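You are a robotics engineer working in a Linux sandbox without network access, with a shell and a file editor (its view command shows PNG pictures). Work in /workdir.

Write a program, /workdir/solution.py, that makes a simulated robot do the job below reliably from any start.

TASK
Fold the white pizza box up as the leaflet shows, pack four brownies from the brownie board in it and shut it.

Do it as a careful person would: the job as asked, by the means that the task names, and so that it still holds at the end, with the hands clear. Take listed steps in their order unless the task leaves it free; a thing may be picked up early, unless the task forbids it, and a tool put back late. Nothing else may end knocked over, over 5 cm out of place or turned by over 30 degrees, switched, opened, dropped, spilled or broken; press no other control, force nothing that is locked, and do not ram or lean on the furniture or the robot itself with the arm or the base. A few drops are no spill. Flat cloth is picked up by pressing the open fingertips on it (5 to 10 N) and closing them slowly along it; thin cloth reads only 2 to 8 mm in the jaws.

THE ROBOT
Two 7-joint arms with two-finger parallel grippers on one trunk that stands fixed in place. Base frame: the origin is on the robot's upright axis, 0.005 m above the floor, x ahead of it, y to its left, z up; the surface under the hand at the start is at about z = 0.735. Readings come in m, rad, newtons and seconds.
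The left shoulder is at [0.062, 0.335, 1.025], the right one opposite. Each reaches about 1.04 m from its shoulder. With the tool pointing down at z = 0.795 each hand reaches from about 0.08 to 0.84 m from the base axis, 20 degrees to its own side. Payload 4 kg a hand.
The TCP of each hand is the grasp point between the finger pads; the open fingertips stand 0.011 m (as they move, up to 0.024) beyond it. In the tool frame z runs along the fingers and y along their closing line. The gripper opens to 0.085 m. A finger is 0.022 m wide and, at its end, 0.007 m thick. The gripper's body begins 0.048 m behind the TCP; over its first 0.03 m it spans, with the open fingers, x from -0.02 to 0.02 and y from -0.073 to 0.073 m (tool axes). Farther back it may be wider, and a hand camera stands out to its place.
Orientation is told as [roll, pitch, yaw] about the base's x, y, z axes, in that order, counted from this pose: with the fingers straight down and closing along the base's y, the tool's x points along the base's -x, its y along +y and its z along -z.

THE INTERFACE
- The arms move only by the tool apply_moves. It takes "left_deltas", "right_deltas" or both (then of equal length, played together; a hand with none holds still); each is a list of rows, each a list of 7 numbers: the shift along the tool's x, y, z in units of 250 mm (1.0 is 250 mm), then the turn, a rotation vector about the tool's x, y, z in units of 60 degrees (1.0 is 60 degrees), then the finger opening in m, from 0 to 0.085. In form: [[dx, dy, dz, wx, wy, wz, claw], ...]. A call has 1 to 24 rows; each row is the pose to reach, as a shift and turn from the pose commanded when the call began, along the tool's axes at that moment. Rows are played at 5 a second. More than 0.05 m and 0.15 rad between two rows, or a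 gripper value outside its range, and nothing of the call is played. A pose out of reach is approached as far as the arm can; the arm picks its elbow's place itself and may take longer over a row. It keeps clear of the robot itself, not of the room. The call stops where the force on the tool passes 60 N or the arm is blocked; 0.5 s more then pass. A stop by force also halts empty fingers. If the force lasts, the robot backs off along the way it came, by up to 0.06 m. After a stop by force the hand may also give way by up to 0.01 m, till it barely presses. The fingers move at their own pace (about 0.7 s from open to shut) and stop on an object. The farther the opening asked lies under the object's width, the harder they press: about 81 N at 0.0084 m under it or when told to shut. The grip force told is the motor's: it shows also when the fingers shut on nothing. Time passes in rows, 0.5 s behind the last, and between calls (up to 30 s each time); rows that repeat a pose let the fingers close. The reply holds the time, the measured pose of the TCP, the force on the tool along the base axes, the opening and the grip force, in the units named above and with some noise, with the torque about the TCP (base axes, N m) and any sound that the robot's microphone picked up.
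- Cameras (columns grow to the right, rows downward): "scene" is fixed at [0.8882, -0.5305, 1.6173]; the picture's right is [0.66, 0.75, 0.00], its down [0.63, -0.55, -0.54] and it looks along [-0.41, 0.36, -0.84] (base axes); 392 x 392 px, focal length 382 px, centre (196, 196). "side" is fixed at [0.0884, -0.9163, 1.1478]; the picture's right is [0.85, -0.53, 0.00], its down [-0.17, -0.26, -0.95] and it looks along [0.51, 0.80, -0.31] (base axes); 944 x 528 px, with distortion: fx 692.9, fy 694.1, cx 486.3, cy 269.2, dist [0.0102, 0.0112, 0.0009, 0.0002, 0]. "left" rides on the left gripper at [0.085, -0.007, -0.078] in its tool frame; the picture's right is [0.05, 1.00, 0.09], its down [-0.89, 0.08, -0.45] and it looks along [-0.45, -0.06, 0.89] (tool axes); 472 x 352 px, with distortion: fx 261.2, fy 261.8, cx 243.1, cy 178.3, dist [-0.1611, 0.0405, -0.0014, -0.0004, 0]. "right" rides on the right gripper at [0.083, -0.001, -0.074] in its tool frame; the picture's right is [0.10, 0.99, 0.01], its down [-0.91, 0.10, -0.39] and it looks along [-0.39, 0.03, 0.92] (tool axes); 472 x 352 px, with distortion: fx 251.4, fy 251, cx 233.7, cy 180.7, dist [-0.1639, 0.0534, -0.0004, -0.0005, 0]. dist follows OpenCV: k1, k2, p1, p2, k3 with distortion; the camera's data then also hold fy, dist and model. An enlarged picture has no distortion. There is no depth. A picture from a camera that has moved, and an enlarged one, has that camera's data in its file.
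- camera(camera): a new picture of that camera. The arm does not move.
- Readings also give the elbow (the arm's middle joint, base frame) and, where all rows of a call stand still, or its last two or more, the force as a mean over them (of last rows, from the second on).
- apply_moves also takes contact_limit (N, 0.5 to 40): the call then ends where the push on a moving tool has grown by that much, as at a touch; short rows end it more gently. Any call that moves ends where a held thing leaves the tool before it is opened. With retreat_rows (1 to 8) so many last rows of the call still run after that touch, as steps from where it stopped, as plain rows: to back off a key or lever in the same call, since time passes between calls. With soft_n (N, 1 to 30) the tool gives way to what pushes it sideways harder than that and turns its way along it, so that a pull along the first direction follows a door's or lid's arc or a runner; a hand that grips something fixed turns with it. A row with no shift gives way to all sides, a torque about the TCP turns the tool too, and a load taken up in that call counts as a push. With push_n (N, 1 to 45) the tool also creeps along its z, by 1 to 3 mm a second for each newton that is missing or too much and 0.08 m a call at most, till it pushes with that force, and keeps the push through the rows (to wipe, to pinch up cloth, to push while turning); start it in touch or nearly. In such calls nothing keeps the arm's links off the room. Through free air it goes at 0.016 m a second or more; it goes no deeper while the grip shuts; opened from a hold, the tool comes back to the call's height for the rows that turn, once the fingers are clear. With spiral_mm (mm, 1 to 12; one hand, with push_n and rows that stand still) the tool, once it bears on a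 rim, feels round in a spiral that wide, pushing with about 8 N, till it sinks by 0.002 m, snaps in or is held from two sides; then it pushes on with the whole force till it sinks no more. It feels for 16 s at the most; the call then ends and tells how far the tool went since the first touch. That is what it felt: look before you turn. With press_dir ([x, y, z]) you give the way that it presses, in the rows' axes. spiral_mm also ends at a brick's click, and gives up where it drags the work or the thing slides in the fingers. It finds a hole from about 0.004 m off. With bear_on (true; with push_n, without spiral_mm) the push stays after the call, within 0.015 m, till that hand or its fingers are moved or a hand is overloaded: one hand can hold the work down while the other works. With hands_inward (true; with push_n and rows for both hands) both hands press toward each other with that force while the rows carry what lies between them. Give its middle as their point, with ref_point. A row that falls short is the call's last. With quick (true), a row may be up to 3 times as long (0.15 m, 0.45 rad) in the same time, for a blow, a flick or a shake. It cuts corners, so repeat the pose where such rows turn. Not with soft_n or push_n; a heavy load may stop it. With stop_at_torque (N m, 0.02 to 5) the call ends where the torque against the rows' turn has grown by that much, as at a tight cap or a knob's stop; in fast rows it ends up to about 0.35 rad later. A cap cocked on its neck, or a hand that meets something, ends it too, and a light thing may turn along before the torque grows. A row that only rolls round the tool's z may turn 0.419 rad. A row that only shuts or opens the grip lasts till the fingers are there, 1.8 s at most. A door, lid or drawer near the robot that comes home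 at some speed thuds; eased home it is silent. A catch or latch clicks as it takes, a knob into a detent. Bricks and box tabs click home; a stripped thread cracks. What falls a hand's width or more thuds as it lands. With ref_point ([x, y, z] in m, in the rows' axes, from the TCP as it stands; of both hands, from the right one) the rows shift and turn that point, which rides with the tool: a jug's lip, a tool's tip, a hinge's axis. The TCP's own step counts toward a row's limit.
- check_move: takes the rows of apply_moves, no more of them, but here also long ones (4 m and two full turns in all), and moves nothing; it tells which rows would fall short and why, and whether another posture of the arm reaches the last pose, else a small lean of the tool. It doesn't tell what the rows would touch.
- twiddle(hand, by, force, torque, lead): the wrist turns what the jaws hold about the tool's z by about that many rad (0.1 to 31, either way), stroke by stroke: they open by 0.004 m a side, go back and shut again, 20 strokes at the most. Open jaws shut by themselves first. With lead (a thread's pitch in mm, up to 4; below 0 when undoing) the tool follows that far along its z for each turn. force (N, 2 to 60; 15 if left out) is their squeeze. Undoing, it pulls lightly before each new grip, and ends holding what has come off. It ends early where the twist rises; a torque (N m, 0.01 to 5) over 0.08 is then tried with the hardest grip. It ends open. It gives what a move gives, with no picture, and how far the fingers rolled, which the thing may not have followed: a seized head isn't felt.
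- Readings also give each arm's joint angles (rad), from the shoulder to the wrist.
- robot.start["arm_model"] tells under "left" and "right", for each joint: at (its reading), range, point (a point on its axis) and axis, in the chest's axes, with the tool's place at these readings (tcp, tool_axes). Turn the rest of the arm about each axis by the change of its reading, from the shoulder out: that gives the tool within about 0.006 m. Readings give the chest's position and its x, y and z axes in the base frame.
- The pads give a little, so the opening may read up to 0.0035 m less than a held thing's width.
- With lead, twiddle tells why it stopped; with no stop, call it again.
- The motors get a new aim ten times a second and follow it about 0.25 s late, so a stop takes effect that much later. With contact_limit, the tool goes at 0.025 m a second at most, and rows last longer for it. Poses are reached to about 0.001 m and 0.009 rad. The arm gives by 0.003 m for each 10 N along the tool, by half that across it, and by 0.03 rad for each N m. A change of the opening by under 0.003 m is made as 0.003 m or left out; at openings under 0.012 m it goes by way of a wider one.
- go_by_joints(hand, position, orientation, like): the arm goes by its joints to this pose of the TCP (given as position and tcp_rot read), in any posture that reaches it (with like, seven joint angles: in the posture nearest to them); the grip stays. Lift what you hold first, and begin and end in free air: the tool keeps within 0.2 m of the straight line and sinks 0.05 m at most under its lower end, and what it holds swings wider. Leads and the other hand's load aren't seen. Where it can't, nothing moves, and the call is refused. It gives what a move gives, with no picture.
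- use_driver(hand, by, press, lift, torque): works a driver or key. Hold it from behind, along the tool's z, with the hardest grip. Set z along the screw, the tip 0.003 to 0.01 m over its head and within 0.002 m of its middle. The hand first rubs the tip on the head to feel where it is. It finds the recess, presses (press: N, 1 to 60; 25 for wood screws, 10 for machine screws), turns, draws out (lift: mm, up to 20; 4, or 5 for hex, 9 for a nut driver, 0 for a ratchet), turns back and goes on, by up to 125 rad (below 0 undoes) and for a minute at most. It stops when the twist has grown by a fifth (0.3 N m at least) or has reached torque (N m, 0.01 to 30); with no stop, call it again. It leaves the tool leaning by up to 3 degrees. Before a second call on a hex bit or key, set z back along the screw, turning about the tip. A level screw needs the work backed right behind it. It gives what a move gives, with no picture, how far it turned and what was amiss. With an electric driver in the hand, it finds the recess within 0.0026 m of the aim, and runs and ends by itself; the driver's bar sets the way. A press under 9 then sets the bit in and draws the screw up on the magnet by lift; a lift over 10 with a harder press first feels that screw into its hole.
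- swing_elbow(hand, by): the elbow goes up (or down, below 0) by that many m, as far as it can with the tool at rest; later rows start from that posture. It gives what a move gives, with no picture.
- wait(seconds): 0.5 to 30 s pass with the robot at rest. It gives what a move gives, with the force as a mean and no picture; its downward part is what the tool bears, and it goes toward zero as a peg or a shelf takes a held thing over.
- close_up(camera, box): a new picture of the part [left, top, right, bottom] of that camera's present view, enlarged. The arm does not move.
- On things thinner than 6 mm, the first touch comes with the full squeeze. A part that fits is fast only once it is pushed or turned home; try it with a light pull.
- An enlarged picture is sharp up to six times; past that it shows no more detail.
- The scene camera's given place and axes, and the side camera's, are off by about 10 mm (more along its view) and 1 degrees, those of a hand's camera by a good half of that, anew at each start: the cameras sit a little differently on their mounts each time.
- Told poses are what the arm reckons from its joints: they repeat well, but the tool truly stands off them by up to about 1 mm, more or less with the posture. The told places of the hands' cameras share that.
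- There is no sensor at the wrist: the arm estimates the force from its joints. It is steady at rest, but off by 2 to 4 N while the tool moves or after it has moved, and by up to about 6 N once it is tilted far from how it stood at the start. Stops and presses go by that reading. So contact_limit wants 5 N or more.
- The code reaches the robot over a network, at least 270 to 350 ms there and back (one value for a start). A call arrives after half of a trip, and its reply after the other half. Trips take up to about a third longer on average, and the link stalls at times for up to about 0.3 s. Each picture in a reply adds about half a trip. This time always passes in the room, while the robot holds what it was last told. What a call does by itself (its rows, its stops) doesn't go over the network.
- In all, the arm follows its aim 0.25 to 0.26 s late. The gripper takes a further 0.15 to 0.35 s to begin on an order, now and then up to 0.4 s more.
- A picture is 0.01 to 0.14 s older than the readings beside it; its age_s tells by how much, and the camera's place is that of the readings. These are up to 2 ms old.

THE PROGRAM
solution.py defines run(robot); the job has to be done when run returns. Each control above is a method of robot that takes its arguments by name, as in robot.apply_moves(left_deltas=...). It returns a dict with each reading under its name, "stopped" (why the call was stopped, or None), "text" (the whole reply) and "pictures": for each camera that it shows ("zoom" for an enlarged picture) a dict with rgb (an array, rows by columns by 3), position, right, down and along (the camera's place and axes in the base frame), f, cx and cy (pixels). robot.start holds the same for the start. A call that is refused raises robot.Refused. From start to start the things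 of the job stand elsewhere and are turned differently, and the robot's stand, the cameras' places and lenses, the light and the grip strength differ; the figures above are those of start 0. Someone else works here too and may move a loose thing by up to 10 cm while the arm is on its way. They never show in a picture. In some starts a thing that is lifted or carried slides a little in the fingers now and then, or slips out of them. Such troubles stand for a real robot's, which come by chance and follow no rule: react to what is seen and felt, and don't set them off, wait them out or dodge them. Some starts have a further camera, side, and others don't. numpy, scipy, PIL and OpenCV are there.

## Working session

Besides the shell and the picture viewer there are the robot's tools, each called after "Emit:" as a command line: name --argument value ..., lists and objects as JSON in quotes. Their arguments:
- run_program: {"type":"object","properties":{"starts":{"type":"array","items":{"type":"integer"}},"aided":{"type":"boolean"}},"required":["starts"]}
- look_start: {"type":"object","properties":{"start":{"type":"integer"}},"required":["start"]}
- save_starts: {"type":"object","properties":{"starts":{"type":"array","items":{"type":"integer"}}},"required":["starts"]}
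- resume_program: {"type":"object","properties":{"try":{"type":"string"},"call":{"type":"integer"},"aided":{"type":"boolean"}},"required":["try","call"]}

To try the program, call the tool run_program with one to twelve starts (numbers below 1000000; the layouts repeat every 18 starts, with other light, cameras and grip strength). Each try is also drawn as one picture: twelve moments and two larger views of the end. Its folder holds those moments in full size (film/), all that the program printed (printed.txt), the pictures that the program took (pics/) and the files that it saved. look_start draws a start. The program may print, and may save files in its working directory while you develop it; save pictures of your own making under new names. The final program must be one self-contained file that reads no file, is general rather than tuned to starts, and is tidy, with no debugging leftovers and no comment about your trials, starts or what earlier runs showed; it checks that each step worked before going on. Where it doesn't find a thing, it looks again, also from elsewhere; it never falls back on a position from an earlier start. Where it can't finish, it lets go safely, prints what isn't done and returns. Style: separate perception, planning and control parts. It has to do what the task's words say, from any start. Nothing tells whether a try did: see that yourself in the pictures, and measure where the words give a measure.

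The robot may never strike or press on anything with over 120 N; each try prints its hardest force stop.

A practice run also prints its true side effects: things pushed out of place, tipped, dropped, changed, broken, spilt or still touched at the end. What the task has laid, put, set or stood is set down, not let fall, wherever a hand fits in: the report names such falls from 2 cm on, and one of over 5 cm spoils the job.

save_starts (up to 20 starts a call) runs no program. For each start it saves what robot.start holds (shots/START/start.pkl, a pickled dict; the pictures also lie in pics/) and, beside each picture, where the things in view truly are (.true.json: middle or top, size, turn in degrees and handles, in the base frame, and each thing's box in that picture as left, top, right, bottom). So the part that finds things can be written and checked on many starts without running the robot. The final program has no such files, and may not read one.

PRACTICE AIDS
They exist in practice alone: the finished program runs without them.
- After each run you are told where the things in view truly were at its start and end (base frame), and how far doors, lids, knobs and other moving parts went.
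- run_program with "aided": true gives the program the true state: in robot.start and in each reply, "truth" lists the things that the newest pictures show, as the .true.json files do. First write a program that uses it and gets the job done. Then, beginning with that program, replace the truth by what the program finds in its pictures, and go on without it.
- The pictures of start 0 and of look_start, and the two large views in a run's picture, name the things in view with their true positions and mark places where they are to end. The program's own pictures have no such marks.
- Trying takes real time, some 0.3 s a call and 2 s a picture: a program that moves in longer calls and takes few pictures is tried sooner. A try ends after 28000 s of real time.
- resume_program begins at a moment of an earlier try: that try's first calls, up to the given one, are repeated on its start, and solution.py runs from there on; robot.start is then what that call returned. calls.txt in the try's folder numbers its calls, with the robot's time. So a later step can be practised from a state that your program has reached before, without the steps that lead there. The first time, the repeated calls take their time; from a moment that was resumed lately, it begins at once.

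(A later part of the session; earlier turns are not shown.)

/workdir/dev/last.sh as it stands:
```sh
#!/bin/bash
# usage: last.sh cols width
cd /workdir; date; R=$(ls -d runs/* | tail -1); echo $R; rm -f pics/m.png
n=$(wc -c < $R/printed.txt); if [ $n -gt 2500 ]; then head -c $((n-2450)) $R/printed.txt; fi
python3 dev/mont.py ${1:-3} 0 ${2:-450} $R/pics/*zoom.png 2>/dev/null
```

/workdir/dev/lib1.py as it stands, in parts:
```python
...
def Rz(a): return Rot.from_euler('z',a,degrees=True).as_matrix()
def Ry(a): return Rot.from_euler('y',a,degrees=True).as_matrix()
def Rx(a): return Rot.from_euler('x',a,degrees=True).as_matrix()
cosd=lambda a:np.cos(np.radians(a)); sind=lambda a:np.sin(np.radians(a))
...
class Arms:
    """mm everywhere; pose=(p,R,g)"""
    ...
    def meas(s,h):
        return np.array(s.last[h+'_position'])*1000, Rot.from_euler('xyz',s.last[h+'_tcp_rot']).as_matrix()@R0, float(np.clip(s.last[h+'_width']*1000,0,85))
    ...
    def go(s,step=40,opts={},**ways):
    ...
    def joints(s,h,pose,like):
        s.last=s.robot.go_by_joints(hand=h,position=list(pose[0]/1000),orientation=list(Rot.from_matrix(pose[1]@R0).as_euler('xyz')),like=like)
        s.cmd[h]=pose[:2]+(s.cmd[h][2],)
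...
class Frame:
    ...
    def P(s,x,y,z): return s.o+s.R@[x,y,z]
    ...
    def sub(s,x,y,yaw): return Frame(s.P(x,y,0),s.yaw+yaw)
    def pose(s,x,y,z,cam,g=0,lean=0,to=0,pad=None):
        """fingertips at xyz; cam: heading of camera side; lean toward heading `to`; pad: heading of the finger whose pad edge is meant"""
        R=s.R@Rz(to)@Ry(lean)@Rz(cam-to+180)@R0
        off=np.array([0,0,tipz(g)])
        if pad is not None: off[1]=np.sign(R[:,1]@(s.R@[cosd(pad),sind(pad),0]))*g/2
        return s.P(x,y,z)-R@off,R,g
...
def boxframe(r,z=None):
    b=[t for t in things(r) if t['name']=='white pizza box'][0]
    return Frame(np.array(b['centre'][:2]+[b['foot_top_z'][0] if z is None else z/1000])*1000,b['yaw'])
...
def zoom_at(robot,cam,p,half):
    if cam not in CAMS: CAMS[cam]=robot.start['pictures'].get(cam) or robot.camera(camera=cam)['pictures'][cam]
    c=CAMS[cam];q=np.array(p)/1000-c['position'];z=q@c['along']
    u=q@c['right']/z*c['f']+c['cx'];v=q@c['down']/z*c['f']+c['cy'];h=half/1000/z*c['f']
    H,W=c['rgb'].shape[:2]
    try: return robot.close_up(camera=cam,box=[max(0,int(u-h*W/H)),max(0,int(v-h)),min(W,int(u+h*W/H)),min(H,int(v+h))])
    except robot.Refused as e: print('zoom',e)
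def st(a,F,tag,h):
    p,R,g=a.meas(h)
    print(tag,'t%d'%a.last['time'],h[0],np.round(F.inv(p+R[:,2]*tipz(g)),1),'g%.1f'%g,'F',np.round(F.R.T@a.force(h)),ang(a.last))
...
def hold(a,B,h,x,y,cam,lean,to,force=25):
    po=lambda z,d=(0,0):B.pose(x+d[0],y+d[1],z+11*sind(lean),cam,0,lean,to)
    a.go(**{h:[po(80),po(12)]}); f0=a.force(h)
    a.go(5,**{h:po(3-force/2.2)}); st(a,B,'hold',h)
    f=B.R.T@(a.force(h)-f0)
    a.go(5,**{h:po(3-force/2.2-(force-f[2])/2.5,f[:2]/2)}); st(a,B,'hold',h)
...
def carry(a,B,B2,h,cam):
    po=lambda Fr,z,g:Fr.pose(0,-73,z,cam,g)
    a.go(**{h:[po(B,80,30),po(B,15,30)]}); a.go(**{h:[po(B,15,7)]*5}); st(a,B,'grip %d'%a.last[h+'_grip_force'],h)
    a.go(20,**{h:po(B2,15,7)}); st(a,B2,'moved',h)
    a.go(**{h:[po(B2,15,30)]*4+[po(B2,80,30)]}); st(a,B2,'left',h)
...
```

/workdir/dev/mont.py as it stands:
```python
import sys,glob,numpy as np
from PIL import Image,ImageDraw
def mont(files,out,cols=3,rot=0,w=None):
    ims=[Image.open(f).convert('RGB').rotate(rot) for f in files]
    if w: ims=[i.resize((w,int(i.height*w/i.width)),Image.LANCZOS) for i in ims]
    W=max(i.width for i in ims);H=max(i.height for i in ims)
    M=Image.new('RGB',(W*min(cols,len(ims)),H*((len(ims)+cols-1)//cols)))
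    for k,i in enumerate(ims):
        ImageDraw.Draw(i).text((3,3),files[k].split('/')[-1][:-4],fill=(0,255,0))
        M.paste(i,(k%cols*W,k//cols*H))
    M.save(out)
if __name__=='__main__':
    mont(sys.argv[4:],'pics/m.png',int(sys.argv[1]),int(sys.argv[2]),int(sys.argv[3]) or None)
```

Emit:
resume_program --try "032_start2" --call 104 --aided true

```text
start 2: the program ran to its end; ended at 315 s after 37 calls; force stops 0; side effects: none; picture: runs/033_start2/film.png
truly, at the start (base frame, m): white pizza box middle [0.477, 0.198, 0.736], turned -92.0 degrees; brownie middle [0.445, -0.04, 0.761], turned -142.0 degrees; white pizza box inside top [0.479, 0.198, 0.737], turned -92.0 degrees; brownie middle [0.418, -0.147, 0.761], turned 60.0 degrees; brownie middle [0.503, -0.207, 0.761], turned -26.0 degrees; brownie middle [0.539, -0.077, 0.761], turned -102.0 degrees; brownie board middle [0.472, -0.126, 0.741], turned 67.0 degrees; white pizza box back wall middle [0.575, 0.194, 0.736], turned to -0.0 degrees (shut 90.0, open 0.0); white pizza box right side middle [0.473, 0.09, 0.736], turned to 0.0 degrees (shut 90.0, open 0.0); white pizza box right back ear middle [0.57, 0.086, 0.736], turned to 0.0 degrees (shut 90.0, open 0.0); box leaflet middle [0.759, -0.16, 0.867], turned -87.0 degrees; white pizza box front wall middle [0.379, 0.202, 0.736], turned to -0.0 degrees (shut 90.0, open 0.0); white pizza box left side middle [0.481, 0.306, 0.736], turned to 0.0 degrees (shut 90.0, open 0.0); white pizza box left back ear middle [0.579, 0.302, 0.736], turned to 0.0 degrees (shut 90.0, open 0.0); white pizza box lid middle [0.668, 0.191, 0.736], turned to 0.0 degrees (shut 90.0, open 0.0); white pizza box right front ear middle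 [0.372, 0.094, 0.736], turned to -0.0 degrees (shut 90.0, open 0.0)
truly, at the end (base frame, m): white pizza box middle [0.387, 0.218, 0.736], turned -89.0 degrees; brownie middle [0.445, -0.04, 0.761], turned -142.0 degrees; white pizza box inside top [0.388, 0.218, 0.738], turned -89.0 degrees; brownie middle [0.418, -0.147, 0.761], turned 60.0 degrees; brownie middle [0.503, -0.207, 0.761], turned -26.0 degrees; brownie middle [0.539, -0.077, 0.761], turned -102.0 degrees; white pizza box lid flap middle [0.659, 0.222, 0.75], turned to 53.7 degrees (shut 90.0, open 0.0); white pizza box right lid wing middle [0.582, 0.14, 0.752], turned to 92.1 degrees (shut 90.0, open 0.0); white pizza box lid middle [0.578, 0.221, 0.736], turned to 0.0 degrees (shut 90.0, open 0.0); white pizza box right back ear middle [0.46, 0.157, 0.758], turned to 92.5 degrees (shut 90.0, open 0.0); white pizza box back wall middle [0.485, 0.22, 0.736], turned to -0.0 degrees (shut 90.0, open 0.0); white pizza box left lid wing middle [0.58, 0.303, 0.752], turned to 92.1 degrees (shut 90.0, open 0.0); white pizza box left back ear middle [0.458, 0.282, 0.758], turned to 92.5 degrees (shut 90.0, open 0.0); white pizza box right side middle [0.388, 0.131, 0.758], turned to 88.6 degrees (shut 90.0, open 0.0); white pizza box left side middle [0.385, 0.305, 0.758], turned to 88.6 degrees (shut 90.0, open 0.0); white pizza box wall top middle [0.313, 0.217, 0.78], turned to 80.9 degrees (shut 90.0, open 0.0)
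truly, parts that move: white pizza box back wall turns from 90 (shut) to 0 (open) degrees: -0 at the start, -0.1 to -0 on the way, -0 at the end; white pizza box right side turns from 90 (shut) to 0 (open) degrees: 0 at the start, 0 to 88.6 on the way, 88.6 at the end; white pizza box right back ear turns from 90 (shut) to 0 (open) degrees: 0 at the start, 0 to 92.6 on the way, 92.5 at the end; white pizza box front wall turns from 90 (shut) to 0 (open) degrees: -0 at the start, -0 to 90.4 on the way, 89.4 at the end; white pizza box left side turns from 90 (shut) to 0 (open) degrees: 0 at the start, 0 to 88.6 on the way, 88.6 at the end; white pizza box left back ear turns from 90 (shut) to 0 (open) degrees: 0 at the start, 0 to 92.5 on the way, 92.5 at the end; white pizza box lid turns from 90 (shut) to 0 (open) degrees: 0 at the start, 0 to 0.1 on the way, 0 at the end; white pizza box right front ear turns from 90 (shut) to 0 (open) degrees: -0 at the start, -0 to -0 on the way, -0 at the end
hold t241 r [ 32.9 190.6   7. ] g0.0 F [ 9. -6. 21.]  box 390 221 y-90 t0 IW=98 LBE=92 LS=88 RBE=92 RS=88
hold t242 r [ 32.9 190.6   7.1] g0.0 F [ 6. -6. 27.]  box 390 221 y-90 t0
bite t247 l [12.6 -1.5  3.1] g44.8 F [11. -1.  6.]  box 390 221 y-90 t0
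lifted t249 l [ 2.6 -1.6 26.7] g44.8 F [12. -1.  4.]  box 390 221 y-90 t0 LLW=42
rest t251 l [20.2  0.1  6. ] g44.4 F [ 1. -2.  0.]  box 390 221 y-90 t0 LLW=18
swept t256 l [-44.6  -1.2   8.2] g44.8 F [ 3.  1. 11.]  box 390 221 y-90 t0 LLW=172
set t258 l [-3.6  0.2 82.9] g44.4 F [ 1. -1.  1.]  box 390 221 y-90 t0 LLW=92
hold t268 l [-36.  190.3   6.9] g0.0 F [-3. -9. 34.]  box 389 220 y-90 t0 LFE=89
hold t270 l [-36.1 190.3   6.9] g0.0 F [-2. -3. 35.]  box 389 220 y-90 t0
bite t274 r [13.   1.   3.1] g44.8 F [18. -6.  8.]  box 389 220 y-90 t0
lifted t276 r [ 2.   2.3 27.2] g44.8 F [14. -4.  4.]  box 390 220 y-90 t0 RLW=44
rest t278 r [18.2 -0.3  5.8] g43.6 F [-0. -1.  0.]  box 390 220 y-90 t0 RLW=19
swept t283 r [-48.1   0.2   9.4] g44.0 F [ 2. -0.  7.]  box 390 220 y-90 t0 RLW=172
set t286 r [-5.6 -0.5 81.8] g43.6 F [ 0. -0. -2.]  box 390 220 y-90 t0 RLW=92
hold t295 r [ 17.3 160.9   7.1] g0.0 F [ 8. -7. 22.]  box 390 221 y-90 t0
hold t297 r [ 17.3 160.9   7.2] g0.0 F [ 6. -5. 27.]  box 390 221 y-90 t0
bite t301 l [12.4  2.6  4.1] g44.8 F [16. -0.  0.]  box 388 220 y-89 t0 LF=1
lifted t303 l [-1.2  3.  30.3] g44.4 F [10.  2.  4.]  box 388 220 y-89 t0 LF=52
rest t305 l [19.2  1.2  5.6] g44.0 F [ 1.  1. -1.]  box 388 220 y-89 t0 LF=23
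swept t309 l [-28.8   0.7  30.4] g44.0 F [4. 1. 3.]  box 388 220 y-89 t0 LF=106
set t312 l [-4.3  0.9 82.1] g44.0 F [1. 1. 2.]  box 388 220 y-89 t0 LF=53
```

```bash
cd /workdir && dev/last.sh 3 470
```

```text
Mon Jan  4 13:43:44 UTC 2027
runs/033_start2
```

View /workdir/pics/m.png

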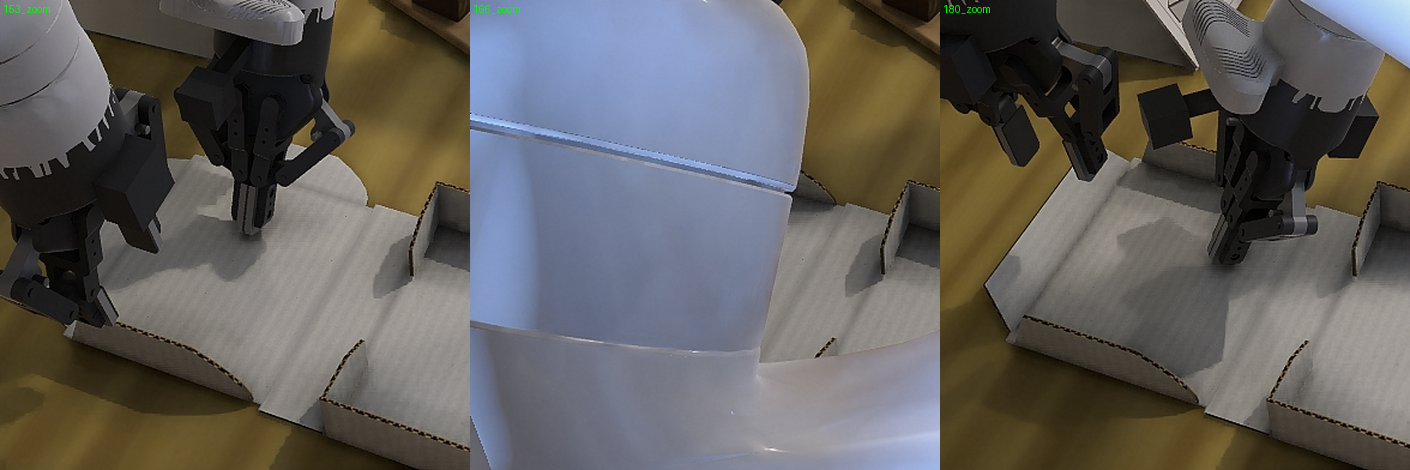

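```bash
cd /workdir && ls pics; ls runs/002_start17/pics runs/003_start17/pics runs/004_start2/pics | head -80
```

```text
lefts.png
m.png
scenes.png
runs/002_start17/pics:
000_left.json
000_left.png
000_right.json
000_right.png
000_scene.json
000_scene.png
000_side.json
000_side.png
001_zoom.json
001_zoom.png
005_zoom.json
005_zoom.png
006_zoom.json
006_zoom.png
007_zoom.json
007_zoom.png
008_zoom.json
008_zoom.png
009_zoom.json
009_zoom.png
010_side.json
010_side.png

runs/003_start17/pics:
000_left.json
000_left.png
000_right.json
000_right.png
000_scene.json
000_scene.png
000_side.json
000_side.png
002_right.json
002_right.png
003_zoom.json
003_zoom.png
004_zoom.json
004_zoom.png
005_zoom.json
005_zoom.png
006_zoom.json
006_zoom.png
007_zoom.json
007_zoom.png
008_zoom.json
008_zoom.png
011_left.json
011_left.png
012_zoom.json
012_zoom.png
013_zoom.json
013_zoom.png
014_zoom.json
014_zoom.png
016_zoom.json
016_zoom.png

runs/004_start2/pics:
000_left.json
000_left.png
000_right.json
000_right.png
000_scene.json
000_scene.png
000_side.json
000_side.png
017_zoom.json
017_zoom.png
026_zoom.json
026_zoom.png
030_zoom.json
030_zoom.png
034_zoom.json
034_zoom.png
```

```bash
cd /workdir && python3 dev/mont.py 3 0 470 runs/003_start17/pics/00[3-8]_zoom.png
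```

```text
(no output)
```

View /workdir/pics/m.png

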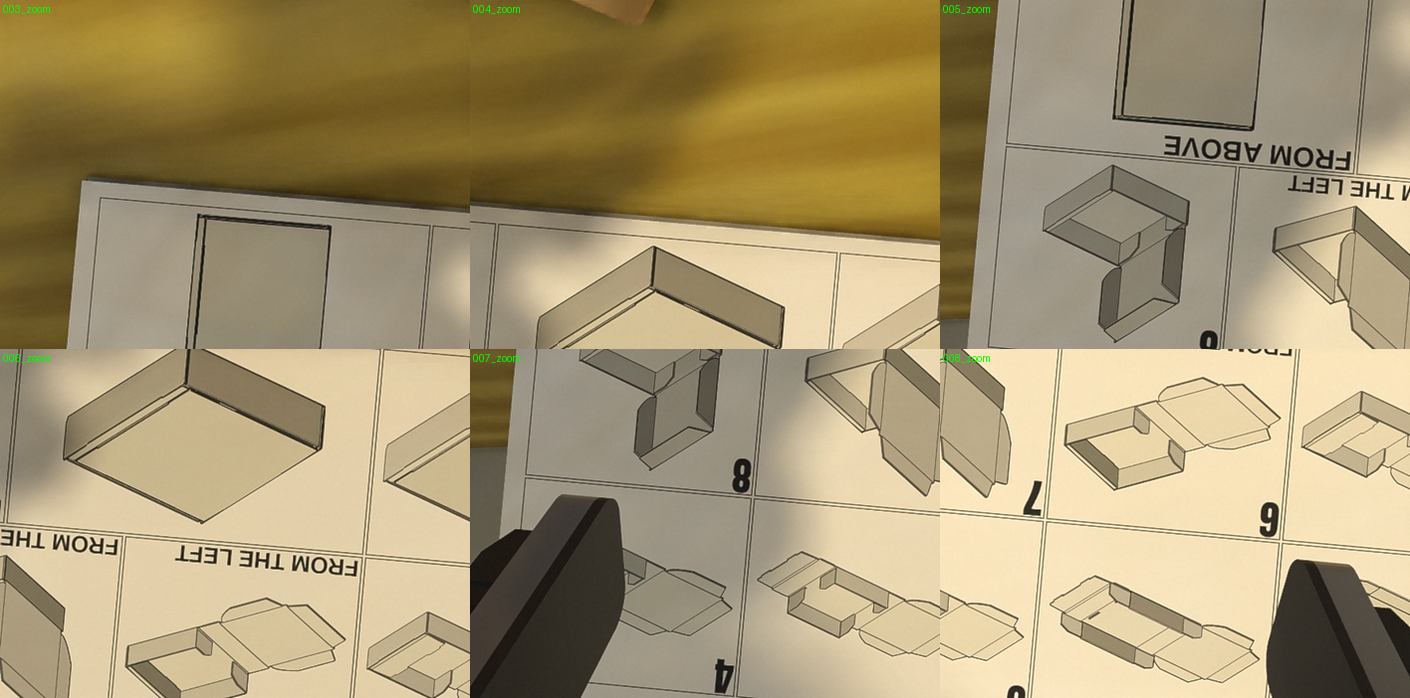

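```bash
cd /workdir && cat >> dev/lib1.py <<'EOF'
def turned(F,p,R):
    G=Frame(F.P(*p),0); G.R=F.R@R; return G
def lidframe(B,al,ps): return turned(B,(0,76.5+43*cosd(al),1.5+43*sind(al)),Rx(ps-90))
def raise_lid(a,B,h,pic):
    F=B.sub(0,76.5,90); L=220.5; bite=7; g=44
    po=lambda u,z,ln=7:F.pose(u,0,z+0.8,-90,g,ln,0,0)
    e=lambda al,ps,s,ln=7:po(43*cosd(al)+s*cosd(ps),43*sind(al)+s*sind(ps)-1,ln)
    a.go(**{h:[po(L+8,90),po(L+8,90),po(L+8,8)]})
    a.go(5,**{h:[po(L+8,-3),po(L-bite,-3),po(L-bite,-3)]}); st(a,F,'bite',h)
    s=177.5-bite
    a.go(10,**{h:[e(2,5,s),e(4,12,s)]}); st(a,F,'lift',h)
    a.go(12,**{h:[e(5,22,s),e(4,35,s)]}); st(a,F,'lift',h)
    a.go(15,**{h:[e(2,50,s),e(2,62,s)]}); st(a,F,'lift',h)
    a.go(20,**{h:[e(5,75,160,3),e(8,89,155,0)]}); st(a,F,'up',h)
    pl=lambda al,ps,g,z=125:lidframe(B,al,ps).pose(0,0,z,0,g)
    a.go(**{h:[e(8,89,125,0)]+[lidframe(B,8,90).pose(0,1.5-g/2,125,0,g) for g in (30,20,10)]+[pl(8,90,1)]*4}); st(a,F,'pinch %d'%a.last[h+'_grip_force'],h)
    a.go(10,**{h:[pl(al,ps,1) for al,ps in ((25,90),(45,90),(60,93))]}); st(a,F,'pull',h)
    a.go(10,**{h:[pl(al,ps,1) for al,ps in ((75,97),(92,100))]}); st(a,F,'pull',h)
    pic()
    a.go(20,**{h:[pl(70,88,1),pl(50,80,1)]+[pl(50,80,40)]*4}); st(a,F,'back',h)
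    a.go(20,**{h:[pl(45,70,40),pl(45,70,40,200)]}); st(a,F,'rest',h)
def wing(a,B,h,s,rest,pic):
    Lr=lidframe(B,*rest); Lw=lidframe(B,rest[0]+8,rest[1]+16)
    def pw(Lf,th,g,z=105): return turned(Lf,(s*81.7,0,0),Rz(-s*th)).pose(s*28,0,z,0,g,15,90-90*s)
    a.go(**{h:[pw(Lr,0,50,200),pw(Lr,0,50)]}); a.go(**{h:[pw(Lr,0,1)]*6}); st(a,Lr,'wing %d'%a.last[h+'_grip_force'],h)
    a.go(**{h:[pw(Lr,t,1) for t in np.linspace(0,60,9)]}); st(a,Lr,'w60',h)
    a.go(**{h:[pw(Lr,t,1) for t in np.linspace(60,125,9)]}); st(a,Lr,'w125',h)
    pic()
    a.go(**{h:[pw(Lr,t,1) for t in np.linspace(125,60,5)]+[pw(Lr,60,25)]*4+[pw(Lr,60,25,165)]}); st(a,Lr,'set',h)
    def pb(Lf,r,g,z=116,back=1.5): return Lf.pose(s*(81.7+r),back-g/2,z,0,g,8,90-90*s)
    a.go(**{h:[pb(Lr,0,50,200,25),pb(Lr,-10,50,160,25),pb(Lw,-10,28,160)]}); st(a,Lw,'astride',h)
    pic()
EOF
cat dev/lib1.py > solution.py; cat >> solution.py <<'EOF'
def run(robot):
    a=Arms(robot); B=boxframe(robot.start)
    p,R,g=a.cmd['left']; a.go(left=[(np.array([550,450,900.]),R,0)])
    carry(a,B,Frame([450,170,B.o[2]],-30),'right',180)
    B=boxframe(a.last)
    pic=lambda:zoom_at(robot,'scene',B.P(0,90,110),150)
    hold(a,B,'right',0,-25,180,15,-90,30)
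    a.joints('left',B.pose(0,290,100,0,44),[0,.5,0,1.6,0,1,0])
    raise_lid(a,B,'left',pic)
    pic()
EOF
```

```text
(no output)
```

Emit:
resume_program --try "032_start2" --call 104 --aided true

```text
start 2: the program ran to its end; ended at 279 s after 23 calls; force stops 0; side effects: treat box is still touched; treat box roll is still touched; picture: runs/034_start2/film.png
truly, at the start (base frame, m): white pizza box middle [0.477, 0.198, 0.736], turned -92.0 degrees; brownie middle [0.445, -0.04, 0.761], turned -142.0 degrees; white pizza box inside top [0.479, 0.198, 0.737], turned -92.0 degrees; brownie middle [0.418, -0.147, 0.761], turned 60.0 degrees; brownie middle [0.503, -0.207, 0.761], turned -26.0 degrees; brownie middle [0.539, -0.077, 0.761], turned -102.0 degrees; brownie board middle [0.472, -0.126, 0.741], turned 67.0 degrees; white pizza box back wall middle [0.575, 0.194, 0.736], turned to -0.0 degrees (shut 90.0, open 0.0); white pizza box right side middle [0.473, 0.09, 0.736], turned to 0.0 degrees (shut 90.0, open 0.0); white pizza box right back ear middle [0.57, 0.086, 0.736], turned to 0.0 degrees (shut 90.0, open 0.0); box leaflet middle [0.759, -0.16, 0.867], turned -87.0 degrees; white pizza box front wall middle [0.379, 0.202, 0.736], turned to -0.0 degrees (shut 90.0, open 0.0); white pizza box left side middle [0.481, 0.306, 0.736], turned to 0.0 degrees (shut 90.0, open 0.0); white pizza box left back ear middle [0.579, 0.302, 0.736], turned to 0.0 degrees (shut 90.0, open 0.0); white pizza box lid middle [0.668, 0.191, 0.736], turned to 0.0 degrees (shut 90.0, open 0.0); white pizza box right front ear middle [0.372, 0.094, 0.736], turned to -0.0 degrees (shut 90.0, open 0.0)
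truly, at the end (base frame, m): white pizza box middle [0.45, 0.172, 0.736], turned -30.0 degrees; brownie middle [0.445, -0.04, 0.761], turned -142.0 degrees; white pizza box inside top [0.451, 0.173, 0.737], turned -30.0 degrees; brownie middle [0.418, -0.147, 0.761], turned 60.0 degrees; brownie middle [0.503, -0.207, 0.761], turned -26.0 degrees; brownie middle [0.539, -0.077, 0.761], turned -102.0 degrees; white pizza box inner wall middle [0.416, 0.111, 0.759], turned to 95.2 degrees (shut 90.0, open 0.0); white pizza box front wall middle [0.412, 0.105, 0.758], turned to 89.3 degrees (shut 90.0, open 0.0); white pizza box wall top middle [0.414, 0.108, 0.779], turned to 83.8 degrees (shut 90.0, open 0.0); white pizza box lid flap middle [0.528, 0.306, 0.917], turned to -0.4 degrees (shut 90.0, open 0.0); white pizza box left front ear middle [0.362, 0.138, 0.758], turned to 89.5 degrees (shut 90.0, open 0.0); white pizza box left side middle [0.375, 0.215, 0.758], turned to 88.7 degrees (shut 90.0, open 0.0); white pizza box right side middle [0.526, 0.129, 0.758], turned to 88.7 degrees (shut 90.0, open 0.0); white pizza box left back ear middle [0.432, 0.266, 0.758], turned to 92.4 degrees (shut 90.0, open 0.0); white pizza box right back ear middle [0.541, 0.203, 0.758], turned to 92.4 degrees (shut 90.0, open 0.0); white pizza box back wall middle [0.497, 0.253, 0.749], turned to 38.5 degrees (shut 90.0, open 0.0)
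truly, parts that move: white pizza box back wall turns from 90 (shut) to 0 (open) degrees: -0 at the start, -0 to 84.3 on the way, 38.5 at the end; white pizza box right side turns from 90 (shut) to 0 (open) degrees: 0 at the start, 0 to 88.7 on the way, 88.7 at the end; white pizza box right back ear turns from 90 (shut) to 0 (open) degrees: 0 at the start, 0 to 92.5 on the way, 92.4 at the end; white pizza box front wall turns from 90 (shut) to 0 (open) degrees: -0 at the start, -0 to 89.7 on the way, 89.3 at the end; white pizza box left side turns from 90 (shut) to 0 (open) degrees: 0 at the start, 0 to 88.7 on the way, 88.7 at the end; white pizza box left back ear turns from 90 (shut) to 0 (open) degrees: 0 at the start, 0 to 92.5 on the way, 92.4 at the end; white pizza box lid turns from 90 (shut) to 0 (open) degrees: 0 at the start, 0 to 82.1 on the way, 35.2 at the end; white pizza box right front ear turns from 90 (shut) to 0 (open) degrees: -0 at the start, -0 to -0 on the way, -0 at the end
grip 50 t239 r [ -0.8 -73.3  15. ] g9.2 F [ 1.  1. -1.]  box 390 221 y-90 t0 FW=89 IW=99 LBE=92 LFE=89 LS=88 RBE=92 RS=88 WT=81
moved t242 r [  0.4 -71.7  15. ] g9.2 F [-1. -1.  1.]  box 451 171 y-30 t0
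left t244 r [ -0.8 -71.9  80.2] g30.0 F [ 1.  0. -2.]  box 450 171 y-30 t0 IW=97
hold t248 r [ -0.1 -21.9   3.5] g0.0 F [-0. -2. 17.]  box 450 171 y-30 t0
hold t249 r [ -0.2 -21.9   3.2] g0.0 F [-0. -3. 24.]  box 450 171 y-30 t0
bite t257 l [197.4  -0.2   3.4] g45.2 F [ 7. -1.  4.]  box 450 171 y-30 t0 IW=96 WT=83
lift t259 l [193.5  -0.1  42.3] g45.2 F [ 8. -1.  3.]  box 450 171 y-30 t0 L=7 LF=1
lift t262 l [166.4  -0.2 105.4] g45.2 F [ 7. -2.  4.]  box 450 171 y-30 t0 L=29 LF=4
lift t264 l [105.5  -0.  158.8] g44.8 F [5. 1. 7.]  box 450 171 y-30 t0 L=60
up t266 l [ 23.3   0.3 160.2] g44.8 F [ 0. -0.  0.]  box 450 171 y-30 t0 L=81 LF=1
pinch 80 t268 l [ 42.5   0.1 132.5] g2.7 F [ 1. -2.  1.]  box 450 171 y-30 t0
pull t270 l [ 16.5   0.5 162.1] g2.7 F [ 4. -3. -2.]  box 450 172 y-30 t0 BW=55 L=38 LF=0
pull t272 l [-20.2  -0.1 166.8] g3.2 F [ 5.  3. -2.]  box 450 172 y-30 t0 BW=83 L=18
back t276 l [ 50.    0.4 157.7] g40.0 F [ 0. -0.  1.]  box 450 172 y-30 t0 L=35
rest t278 l [ 99.   -0.  220.1] g40.0 F [ 2. -1.  0.]  box 450 172 y-30 t0 BW=38
```

```bash
cd /workdir && dev/last.sh 3 470
```

```text
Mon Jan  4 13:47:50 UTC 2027
runs/034_start2
```

View /workdir/pics/m.png

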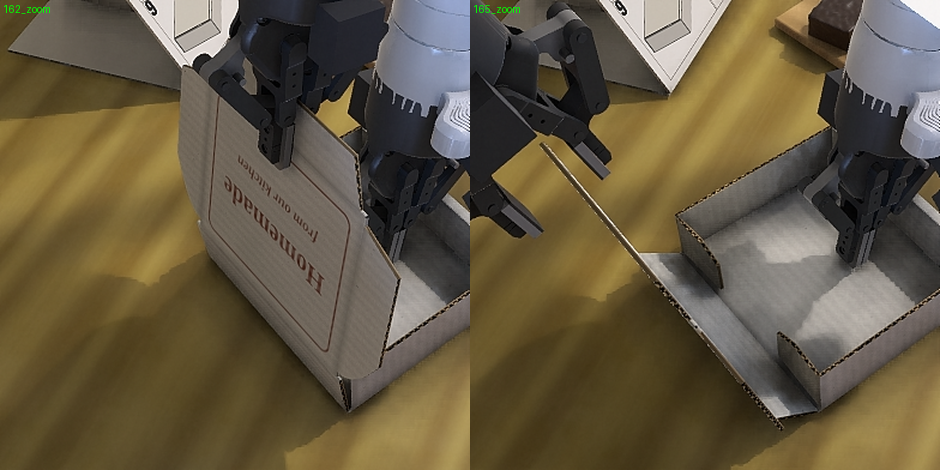

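```bash
cd /workdir && cat >> dev/lib1.py <<'EOF'
def wing(a,B,h,s,rest,pic):
    Lr=lidframe(B,*rest); Lw=lidframe(B,rest[0]+8,rest[1]+16)
    def pw(Lf,th,g,z=105): return turned(Lf,(s*81.7,0,0),Rz(-s*th)).pose(s*28,0,z,0,g,15,90-90*s)
    a.go(**{h:[pw(Lr,0,50,200),pw(Lr,0,50)]}); a.go(**{h:[pw(Lr,0,1)]*2}); st(a,Lr,'wing %d'%a.last[h+'_grip_force'],h)
    a.go(**{h:[pw(Lr,t,1) for t in np.linspace(0,60,9)]}); st(a,Lr,'w60',h)
    a.go(**{h:[pw(Lr,t,1) for t in np.linspace(60,125,9)]}); st(a,Lr,'w125',h)
    pic()
    a.go(**{h:[pw(Lr,t,1) for t in np.linspace(125,60,5)]+[pw(Lr,60,25)]*2+[pw(Lr,60,25,200)]}); st(a,Lr,'set',h)
    def pb(Lf,dr,dn,z=116,back=1.5,g=None,lam=25):
        d=np.array([dr/cosd(lam),dn]); rho=np.degrees(np.arctan2(*d)); w=np.linalg.norm(d)
        G=turned(Lf,(s*(81.7-20),back,z),Ry(s*lam)@Rz(s*rho))
        return G.pose(s*11,-w/2,0,0,w if g is None else g)
    arc=lambda t,r=26:pb(Lw,20+r*cosd(t)+1.5*sind(t),1.5+r*sind(t)-1.5*cosd(t))
    a.go(**{h:[pb(Lr,50,35,200,22),pb(Lr,50,35,116,22),pb(Lw,50,35),pb(Lw,46,24),pb(Lw,46,24)]}); st(a,Lw,'astride',h)
    pic()
    a.go(**{h:[arc(t) for t in np.linspace(55,100,7)]}); st(a,Lw,'b100',h)
    a.go(**{h:[arc(t) for t in np.linspace(100,140,6)]}); st(a,Lw,'b140',h)
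    a.go(**{h:[pb(Lw,0,14),pb(Lw,0,8),pb(Lw,0,7,g=5)]}); st(a,Lw,'flat %d'%a.last[h+'_grip_force'],h)
    pic()
    a.go(**{h:[pb(Lw,0,7,g=50),pb(Lr,15,55,back=12),pb(Lr,15,55,200,12)]}); st(a,Lr,'set',h)
EOF
cat dev/lib1.py > solution.py; cat >> solution.py <<'EOF'
def run(robot):
    a=Arms(robot); B=boxframe(robot.start)
    pic=lambda:zoom_at(robot,'scene',B.P(0,110,130),120)
    for s in (-1,1): wing(a,B,'left',s,(38.5,73.7),pic)
EOF
tail -3 runs/034_start2/calls.txt
```

```text
125 276.3 s apply_moves
126 278.4 s apply_moves
127 278.7 s close_up
```

Emit:
resume_program --try "034_start2" --call 126 --aided true

```text
start 2: the program ran to its end; ended at 341 s after 27 calls; force stops 0; side effects: treat box is still touched; treat box roll is still touched; picture: runs/035_start2/film.png
truly, at the start (base frame, m): white pizza box middle [0.477, 0.198, 0.736], turned -92.0 degrees; brownie middle [0.445, -0.04, 0.761], turned -142.0 degrees; white pizza box inside top [0.479, 0.198, 0.737], turned -92.0 degrees; brownie middle [0.418, -0.147, 0.761], turned 60.0 degrees; brownie middle [0.503, -0.207, 0.761], turned -26.0 degrees; brownie middle [0.539, -0.077, 0.761], turned -102.0 degrees; brownie board middle [0.472, -0.126, 0.741], turned 67.0 degrees; white pizza box back wall middle [0.575, 0.194, 0.736], turned to -0.0 degrees (shut 90.0, open 0.0); white pizza box right side middle [0.473, 0.09, 0.736], turned to 0.0 degrees (shut 90.0, open 0.0); white pizza box right back ear middle [0.57, 0.086, 0.736], turned to 0.0 degrees (shut 90.0, open 0.0); box leaflet middle [0.759, -0.16, 0.867], turned -87.0 degrees; white pizza box front wall middle [0.379, 0.202, 0.736], turned to -0.0 degrees (shut 90.0, open 0.0); white pizza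 box left side middle [0.481, 0.306, 0.736], turned to 0.0 degrees (shut 90.0, open 0.0); white pizza box left back ear middle [0.579, 0.302, 0.736], turned to 0.0 degrees (shut 90.0, open 0.0); white pizza box lid middle [0.668, 0.191, 0.736], turned to 0.0 degrees (shut 90.0, open 0.0); white pizza box right front ear middle [0.372, 0.094, 0.736], turned to -0.0 degrees (shut 90.0, open 0.0)
truly, at the end (base frame, m): white pizza box middle [0.451, 0.172, 0.736], turned -30.0 degrees; brownie middle [0.445, -0.04, 0.761], turned -142.0 degrees; white pizza box inside top [0.452, 0.174, 0.737], turned -30.0 degrees; brownie middle [0.418, -0.147, 0.761], turned 60.0 degrees; brownie middle [0.503, -0.207, 0.761], turned -26.0 degrees; brownie middle [0.539, -0.077, 0.761], turned -102.0 degrees; white pizza box inner wall middle [0.416, 0.112, 0.759], turned to 95.2 degrees (shut 90.0, open 0.0); white pizza box front wall middle [0.412, 0.106, 0.758], turned to 89.3 degrees (shut 90.0, open 0.0); white pizza box wall top middle [0.414, 0.108, 0.779], turned to 83.8 degrees (shut 90.0, open 0.0); white pizza box left front ear middle [0.362, 0.138, 0.758], turned to 89.5 degrees (shut 90.0, open 0.0); white pizza box left side middle [0.375, 0.215, 0.758], turned to 88.7 degrees (shut 90.0, open 0.0); white pizza box right side middle [0.526, 0.129, 0.758], turned to 88.7 degrees (shut 90.0, open 0.0); white pizza box lid flap middle [0.53, 0.31, 0.916], turned to -1.3 degrees (shut 90.0, open 0.0); white pizza box left back ear middle [0.432, 0.266, 0.758], turned to 92.4 degrees (shut 90.0, open 0.0); white pizza box right back ear middle [0.541, 0.204, 0.758], turned to 92.4 degrees (shut 90.0, open 0.0); white pizza box back wall middle [0.497, 0.253, 0.75],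 turned to 38.7 degrees (shut 90.0, open 0.0)
truly, parts that move: white pizza box back wall turns from 90 (shut) to 0 (open) degrees: -0 at the start, -0 to 84.3 on the way, 38.7 at the end; white pizza box right side turns from 90 (shut) to 0 (open) degrees: 0 at the start, 0 to 88.7 on the way, 88.7 at the end; white pizza box right back ear turns from 90 (shut) to 0 (open) degrees: 0 at the start, 0 to 92.5 on the way, 92.4 at the end; white pizza box front wall turns from 90 (shut) to 0 (open) degrees: -0 at the start, -0 to 89.7 on the way, 89.3 at the end; white pizza box left side turns from 90 (shut) to 0 (open) degrees: 0 at the start, 0 to 88.7 on the way, 88.7 at the end; white pizza box left back ear turns from 90 (shut) to 0 (open) degrees: 0 at the start, 0 to 92.5 on the way, 92.4 at the end; white pizza box lid turns from 90 (shut) to 0 (open) degrees: 0 at the start, 0 to 82.1 on the way, 32.9 at the end; white pizza box right front ear turns from 90 (shut) to 0 (open) degrees: -0 at the start, -0 to -0 on the way, -0 at the end
50 172 y-30 t0 L=35 LF=-2 LLW=124
set t295 l [-96.4 -24.1 199.9] g24.8 F [ 2. -1.  0.]  box 451 172 y-30 t0 BW=37
astride t300 l [-89.1  -0.1 102.9] g56.0 F [-0.  0.  0.]  box 451 172 y-30 t0 L=45 LLW=59
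b100 t303 l [-79.1  -5.9 107.7] g33.2 F [-2.  2. -1.]  box 451 172 y-30 t0 L=38 LLW=95
b140 t305 l [-73.7  -7.3 109.6] g20.0 F [-5.  2. -1.]  box 451 172 y-30 t0 L=36 LLW=132
flat 5 t307 l [-73.2  -2.5 110.3] g5.2 F [-3.  0. -1.]  box 451 172 y-30 t0 LLW=171
set t310 l [-79.2 -11.5 191.4] g57.2 F [1. 2. 0.]  box 452 172 y-30 t0
wing 80 t315 l [109.3  -0.  103.9] g2.7 F [-1.  1.  1.]  box 452 172 y-30 t0
w60 t317 l [ 96.9 -24.1 105.2] g2.7 F [5. 4. 2.]  box 452 172 y-30 t0 L=33 RLW=59
w125 t322 l [ 68.4 -23.7 105.9] g2.7 F [5. 4. 3.]  box 451 172 y-30 t0 LF=-7 RLW=125
set t327 l [ 95.4 -24.8 199.8] g24.8 F [ 2.  1. -1.]  box 451 172 y-30 t0 LF=-1
NOTE 330.6 ['left hand out of reach, approached as far as the arm can: row 11 (row 11: joint 6 at its end (1 is at the shoulder); short by 0.002 m and 0.07 rad)'] []
OFF left 97.03643043836149 47.5738538655166 ['time: 330.6', 'left hand out of reach, approached as far as the arm can: row 11 (row 11: joint 6 at its end (1 is at the shoulder); short by 0.002 m and 0.07 rad)', "left joints allow a turn about the tool's z of: [2.967, -3.142]"]
astride t330 l [ 91.6  59.6 179.4] g64.8 F [0. 1. 1.]  box 451 172 y-30 t0
OFF left 103.3002968564919 47.64326579357511 ['time: 333.4', "left joints allow a turn about the tool's z of: [2.618, -3.84]"]
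b100 t333 l [ 79.1  63.9 181.3] g32.8 F [-1.  3. -0.]  box 451 172 y-30 t0
OFF left 106.21591468371815 47.51144404299488 ['time: 335.4', "left joints allow a turn about the tool's z of: [1.92, -4.363]"]
b140 t335 l [ 73.7  67.7 182.8] g18.8 F [0. 2. 1.]  box 451 172 y-30 t0
OFF left 104.29404670421921 47.46860107414854 ['time: 338.0', "left joints allow a turn about the tool's z of: [1.92, -4.363]"]
flat 0 t338 l [ 76.5  72.5 180.9] g4.0 F [-1.  3.  2.]  box 451 172 y-30 t0
NOTE 340.6 ['left hand out of reach, approached as far as the arm can: row 2 (row 2: joint 6 at its end (1 is at the shoulder); short by 0.008 m and 0.087 rad)'] []
OFF left 25.965345963783317 57.02141243254136 ['time: 340.6', 'left hand out of reach, approached as far as the arm can: row 2 (row 2: joint 6 at its end (1 is at the shoulder); short by 0.008 m and 0.087 rad)', "left joints allow a turn about the tool's z of: [1.92, -4.363]"]
set t340 l [ 78.7  15.5 197.7] g57.2 F [-1.  1.  1.]  box 451 172 y-30 t0
```

```bash
cd /workdir && dev/last.sh 3 400
```

```text
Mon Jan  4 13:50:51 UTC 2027
runs/035_start2
wing 80 t282 l [-109.7   -0.   104.8] g2.7 F [-2.  1.  1.]  box 450 172 y-30 t0 FW=89 IW=95 LBE=92 LFE=89 LS=88 RBE=92 RS=88 WT=83
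w60 t284 l [-96.4 -23.5 104.6] g2.7 F [-3.  1.  1.]  box 450 172 y-30 t0 LLW=59
w125 t289 l [-66.2 -23.  104.8] g2.7 F [-2.  1.  2.]  box 450 172 y-30 t0 L=35 LF=-2 LLW=124
set t295 l [-96.
```

View /workdir/pics/m.png

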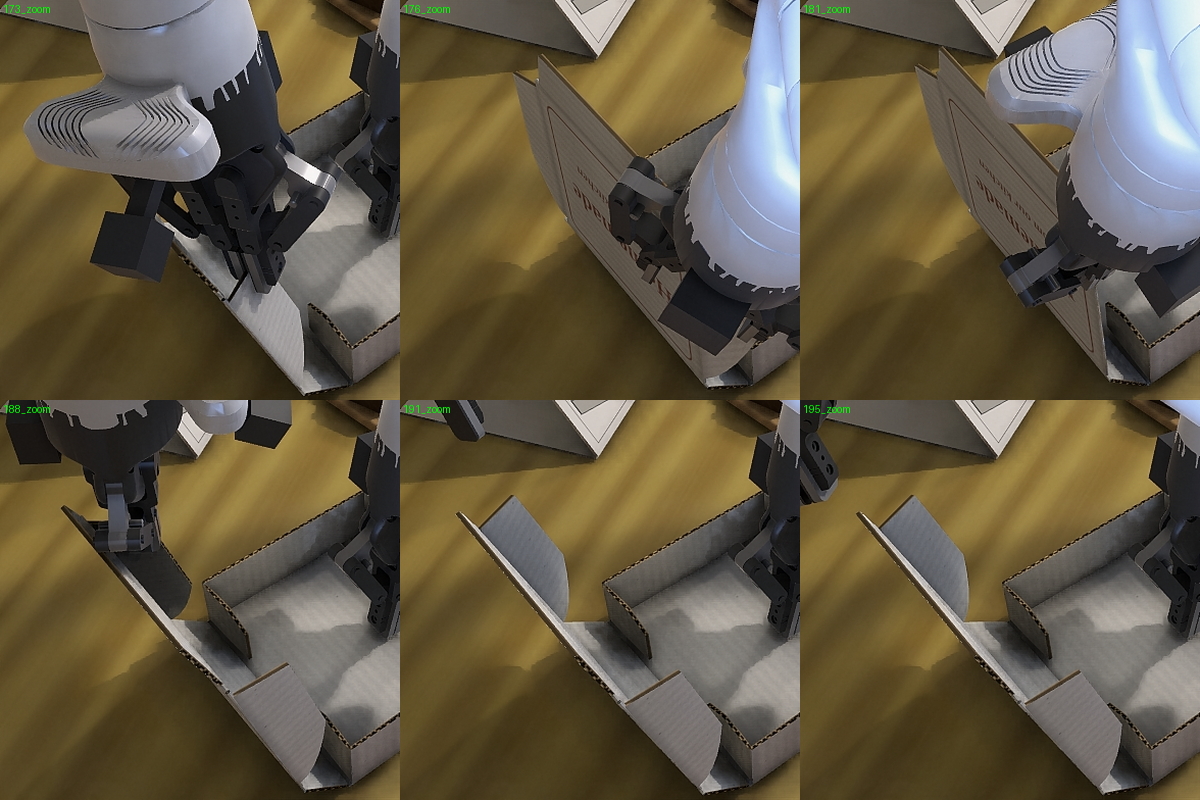

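```bash
cd /workdir && cat >> dev/lib1.py <<'EOF'
def wingb(a,B,h,s,rest,pic):
    Lw=lidframe(B,rest[0]+8,90)
    def pb(Lf,dr,dn,z=116,back=1.5,g=None,lam=25,out=0):
        d=np.array([dr/cosd(lam),dn]); rho=np.degrees(np.arctan2(*d)); w=np.linalg.norm(d)
        G=turned(Lf,(s*(81.7-20+out),back,z),Ry(s*lam)@Rz(s*rho))
        return G.pose(s*11,-w/2,0,0,w if g is None else g)
    arc=lambda t,r=26:pb(Lw,20+r*cosd(t)+1.5*sind(t),1.5+r*sind(t)-1.5*cosd(t))
    a.go(**{h:[pb(Lw,50,35,160,58,out=50),pb(Lw,50,35,116,58,out=50),pb(Lw,50,35,116,58),pb(Lw,50,35),pb(Lw,46,24),pb(Lw,46,24)]}); st(a,Lw,'astride',h)
    a.go(**{h:[arc(t) for t in np.linspace(55,100,7)]}); st(a,Lw,'b100',h)
    a.go(**{h:[arc(t) for t in np.linspace(100,140,6)]}); st(a,Lw,'b140',h)
    a.go(**{h:[pb(Lw,0,14),pb(Lw,0,8),pb(Lw,0,7,g=5)]}); st(a,Lw,'flat %d'%a.last[h+'_grip_force'],h)
    a.go(**{h:[pb(Lw,0,7,g=50),pb(Lw,15,60,back=45),pb(Lw,15,60,170,55)]}); st(a,Lw,'set',h)
def flap(a,B,h,rest,pic,top=106):
    def pf(al,ps,ph,g,z=12): return turned(lidframe(B,al,ps),(-20,0,141.8),Rx(ph)).pose(0,0,z,0,g)
    a.go(**{h:[pf(*rest,0,50,60),pf(*rest,0,50)]}); a.go(**{h:[pf(*rest,0,1)]*2}); st(a,B,'flap %d'%a.last[h+'_grip_force'],h)
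    way=[pf(rest[0]+(12-rest[0])*t,rest[1]+(18-rest[1])*t,top*t,1) for t in np.linspace(0,1,11)]
    a.go(**{h:way}); st(a,B,'bent',h)
    pic()
    a.go(**{h:[pf(rest[0]+(12-rest[0])*t,rest[1]+(18-rest[1])*t,52+(top-52)*t,1) for t in np.linspace(1,.4,6)]}); st(a,B,'back',h)
    m=(rest[0]+(12-rest[0])*.4,rest[1]+(18-rest[1])*.4)
    p,R,g=pf(*m,52,30); a.go(**{h:[(p,R,g),(p+B.R@[0,-40,90],R,g)]}); st(a,B,'set',h)
    pic()
def shut(a,B,pic):
    pr=lambda y,z,ln=35:B.pose(0,y-7*cosd(ln),z-7*sind(ln),180,0,ln,-90)
    pl=lambda y,z,ln=0:B.pose(0,y+7*cosd(ln),z-7*sind(ln),0,0,ln,90)
    a.go(left=[pl(230,240),pl(230,36)],right=[pr(-20,110,15),pr(-100,90),pr(-100,25),pr(-79,25)]); st(a,B,'stop','right')
    a.go(15,left=pl(110,36)); st(a,B,'push','left')
    a.go(8,left=pl(75,36)); st(a,B,'push','left')
    pic()
    a.go(8,left=pl(78,37,-25)); st(a,B,'lean','left')
    pic()
    def pt(ps,ph,ln=30,d=20): return pr(76.5+141.8*cosd(ps)+d*cosd(ps+ph)+1.5*sind(ps+ph),44.5+141.8*sind(ps)+d*sind(ps+ph)-1.5*cosd(ps+ph),ln)
    a.go(right=[pr(-110,40),pr(-110,150,30),pt(138,54)]); st(a,B,'over','right')
    a.go(10,right=[pt(150,54),pt(159,54)]); st(a,B,'touch','right')
    a.go(5,right=[pt(159,p) for p in (70,85,100,112)]); st(a,B,'tuck','right')
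    pic()
    a.go(5,right=[pt(164,112),pt(169,108)]); st(a,B,'in','right')
    pic()
    a.go(15,right=[pr(-90,55,30),pr(-90,110,20)]); st(a,B,'free','right')
    a.go(15,left=pl(75,36),right=[pr(-48,100,15),pr(-48,60,15)]); a.go(5,right=pr(-48,44,15)); st(a,B,'down','right')
    a.go(left=pl(130,100),right=pr(-80,110,15)); st(a,B,'end','right')
    pic()
EOF
cat dev/lib1.py > solution.py; cat >> solution.py <<'EOF'
def run(robot):
    a=Arms(robot); B=boxframe(robot.start)
    pic=lambda:zoom_at(robot,'scene',B.P(0,40,90),150)
    rest=(38.5,72)
    wingb(a,B,'left',1,rest,pic)
    flap(a,B,'left',rest,pic)
    p,R,g=a.cmd['right']; a.go(right=[(p+[0,0,70],R,0)]*3); a.cmd['right']=a.meas('right')
    shut(a,B,pic)
EOF
sed -n 138,150p runs/035_start2/calls.txt
```

```text
138 307.5 s apply_moves
139 307.8 s close_up
140 310.2 s apply_moves
141 313.4 s apply_moves
142 315.2 s apply_moves
143 317.8 s apply_moves
144 322.0 s apply_moves
145 322.4 s close_up
146 327.5 s apply_moves
147 330.6 s apply_moves
148 330.9 s close_up
149 333.4 s apply_moves
150 335.4 s apply_moves
```

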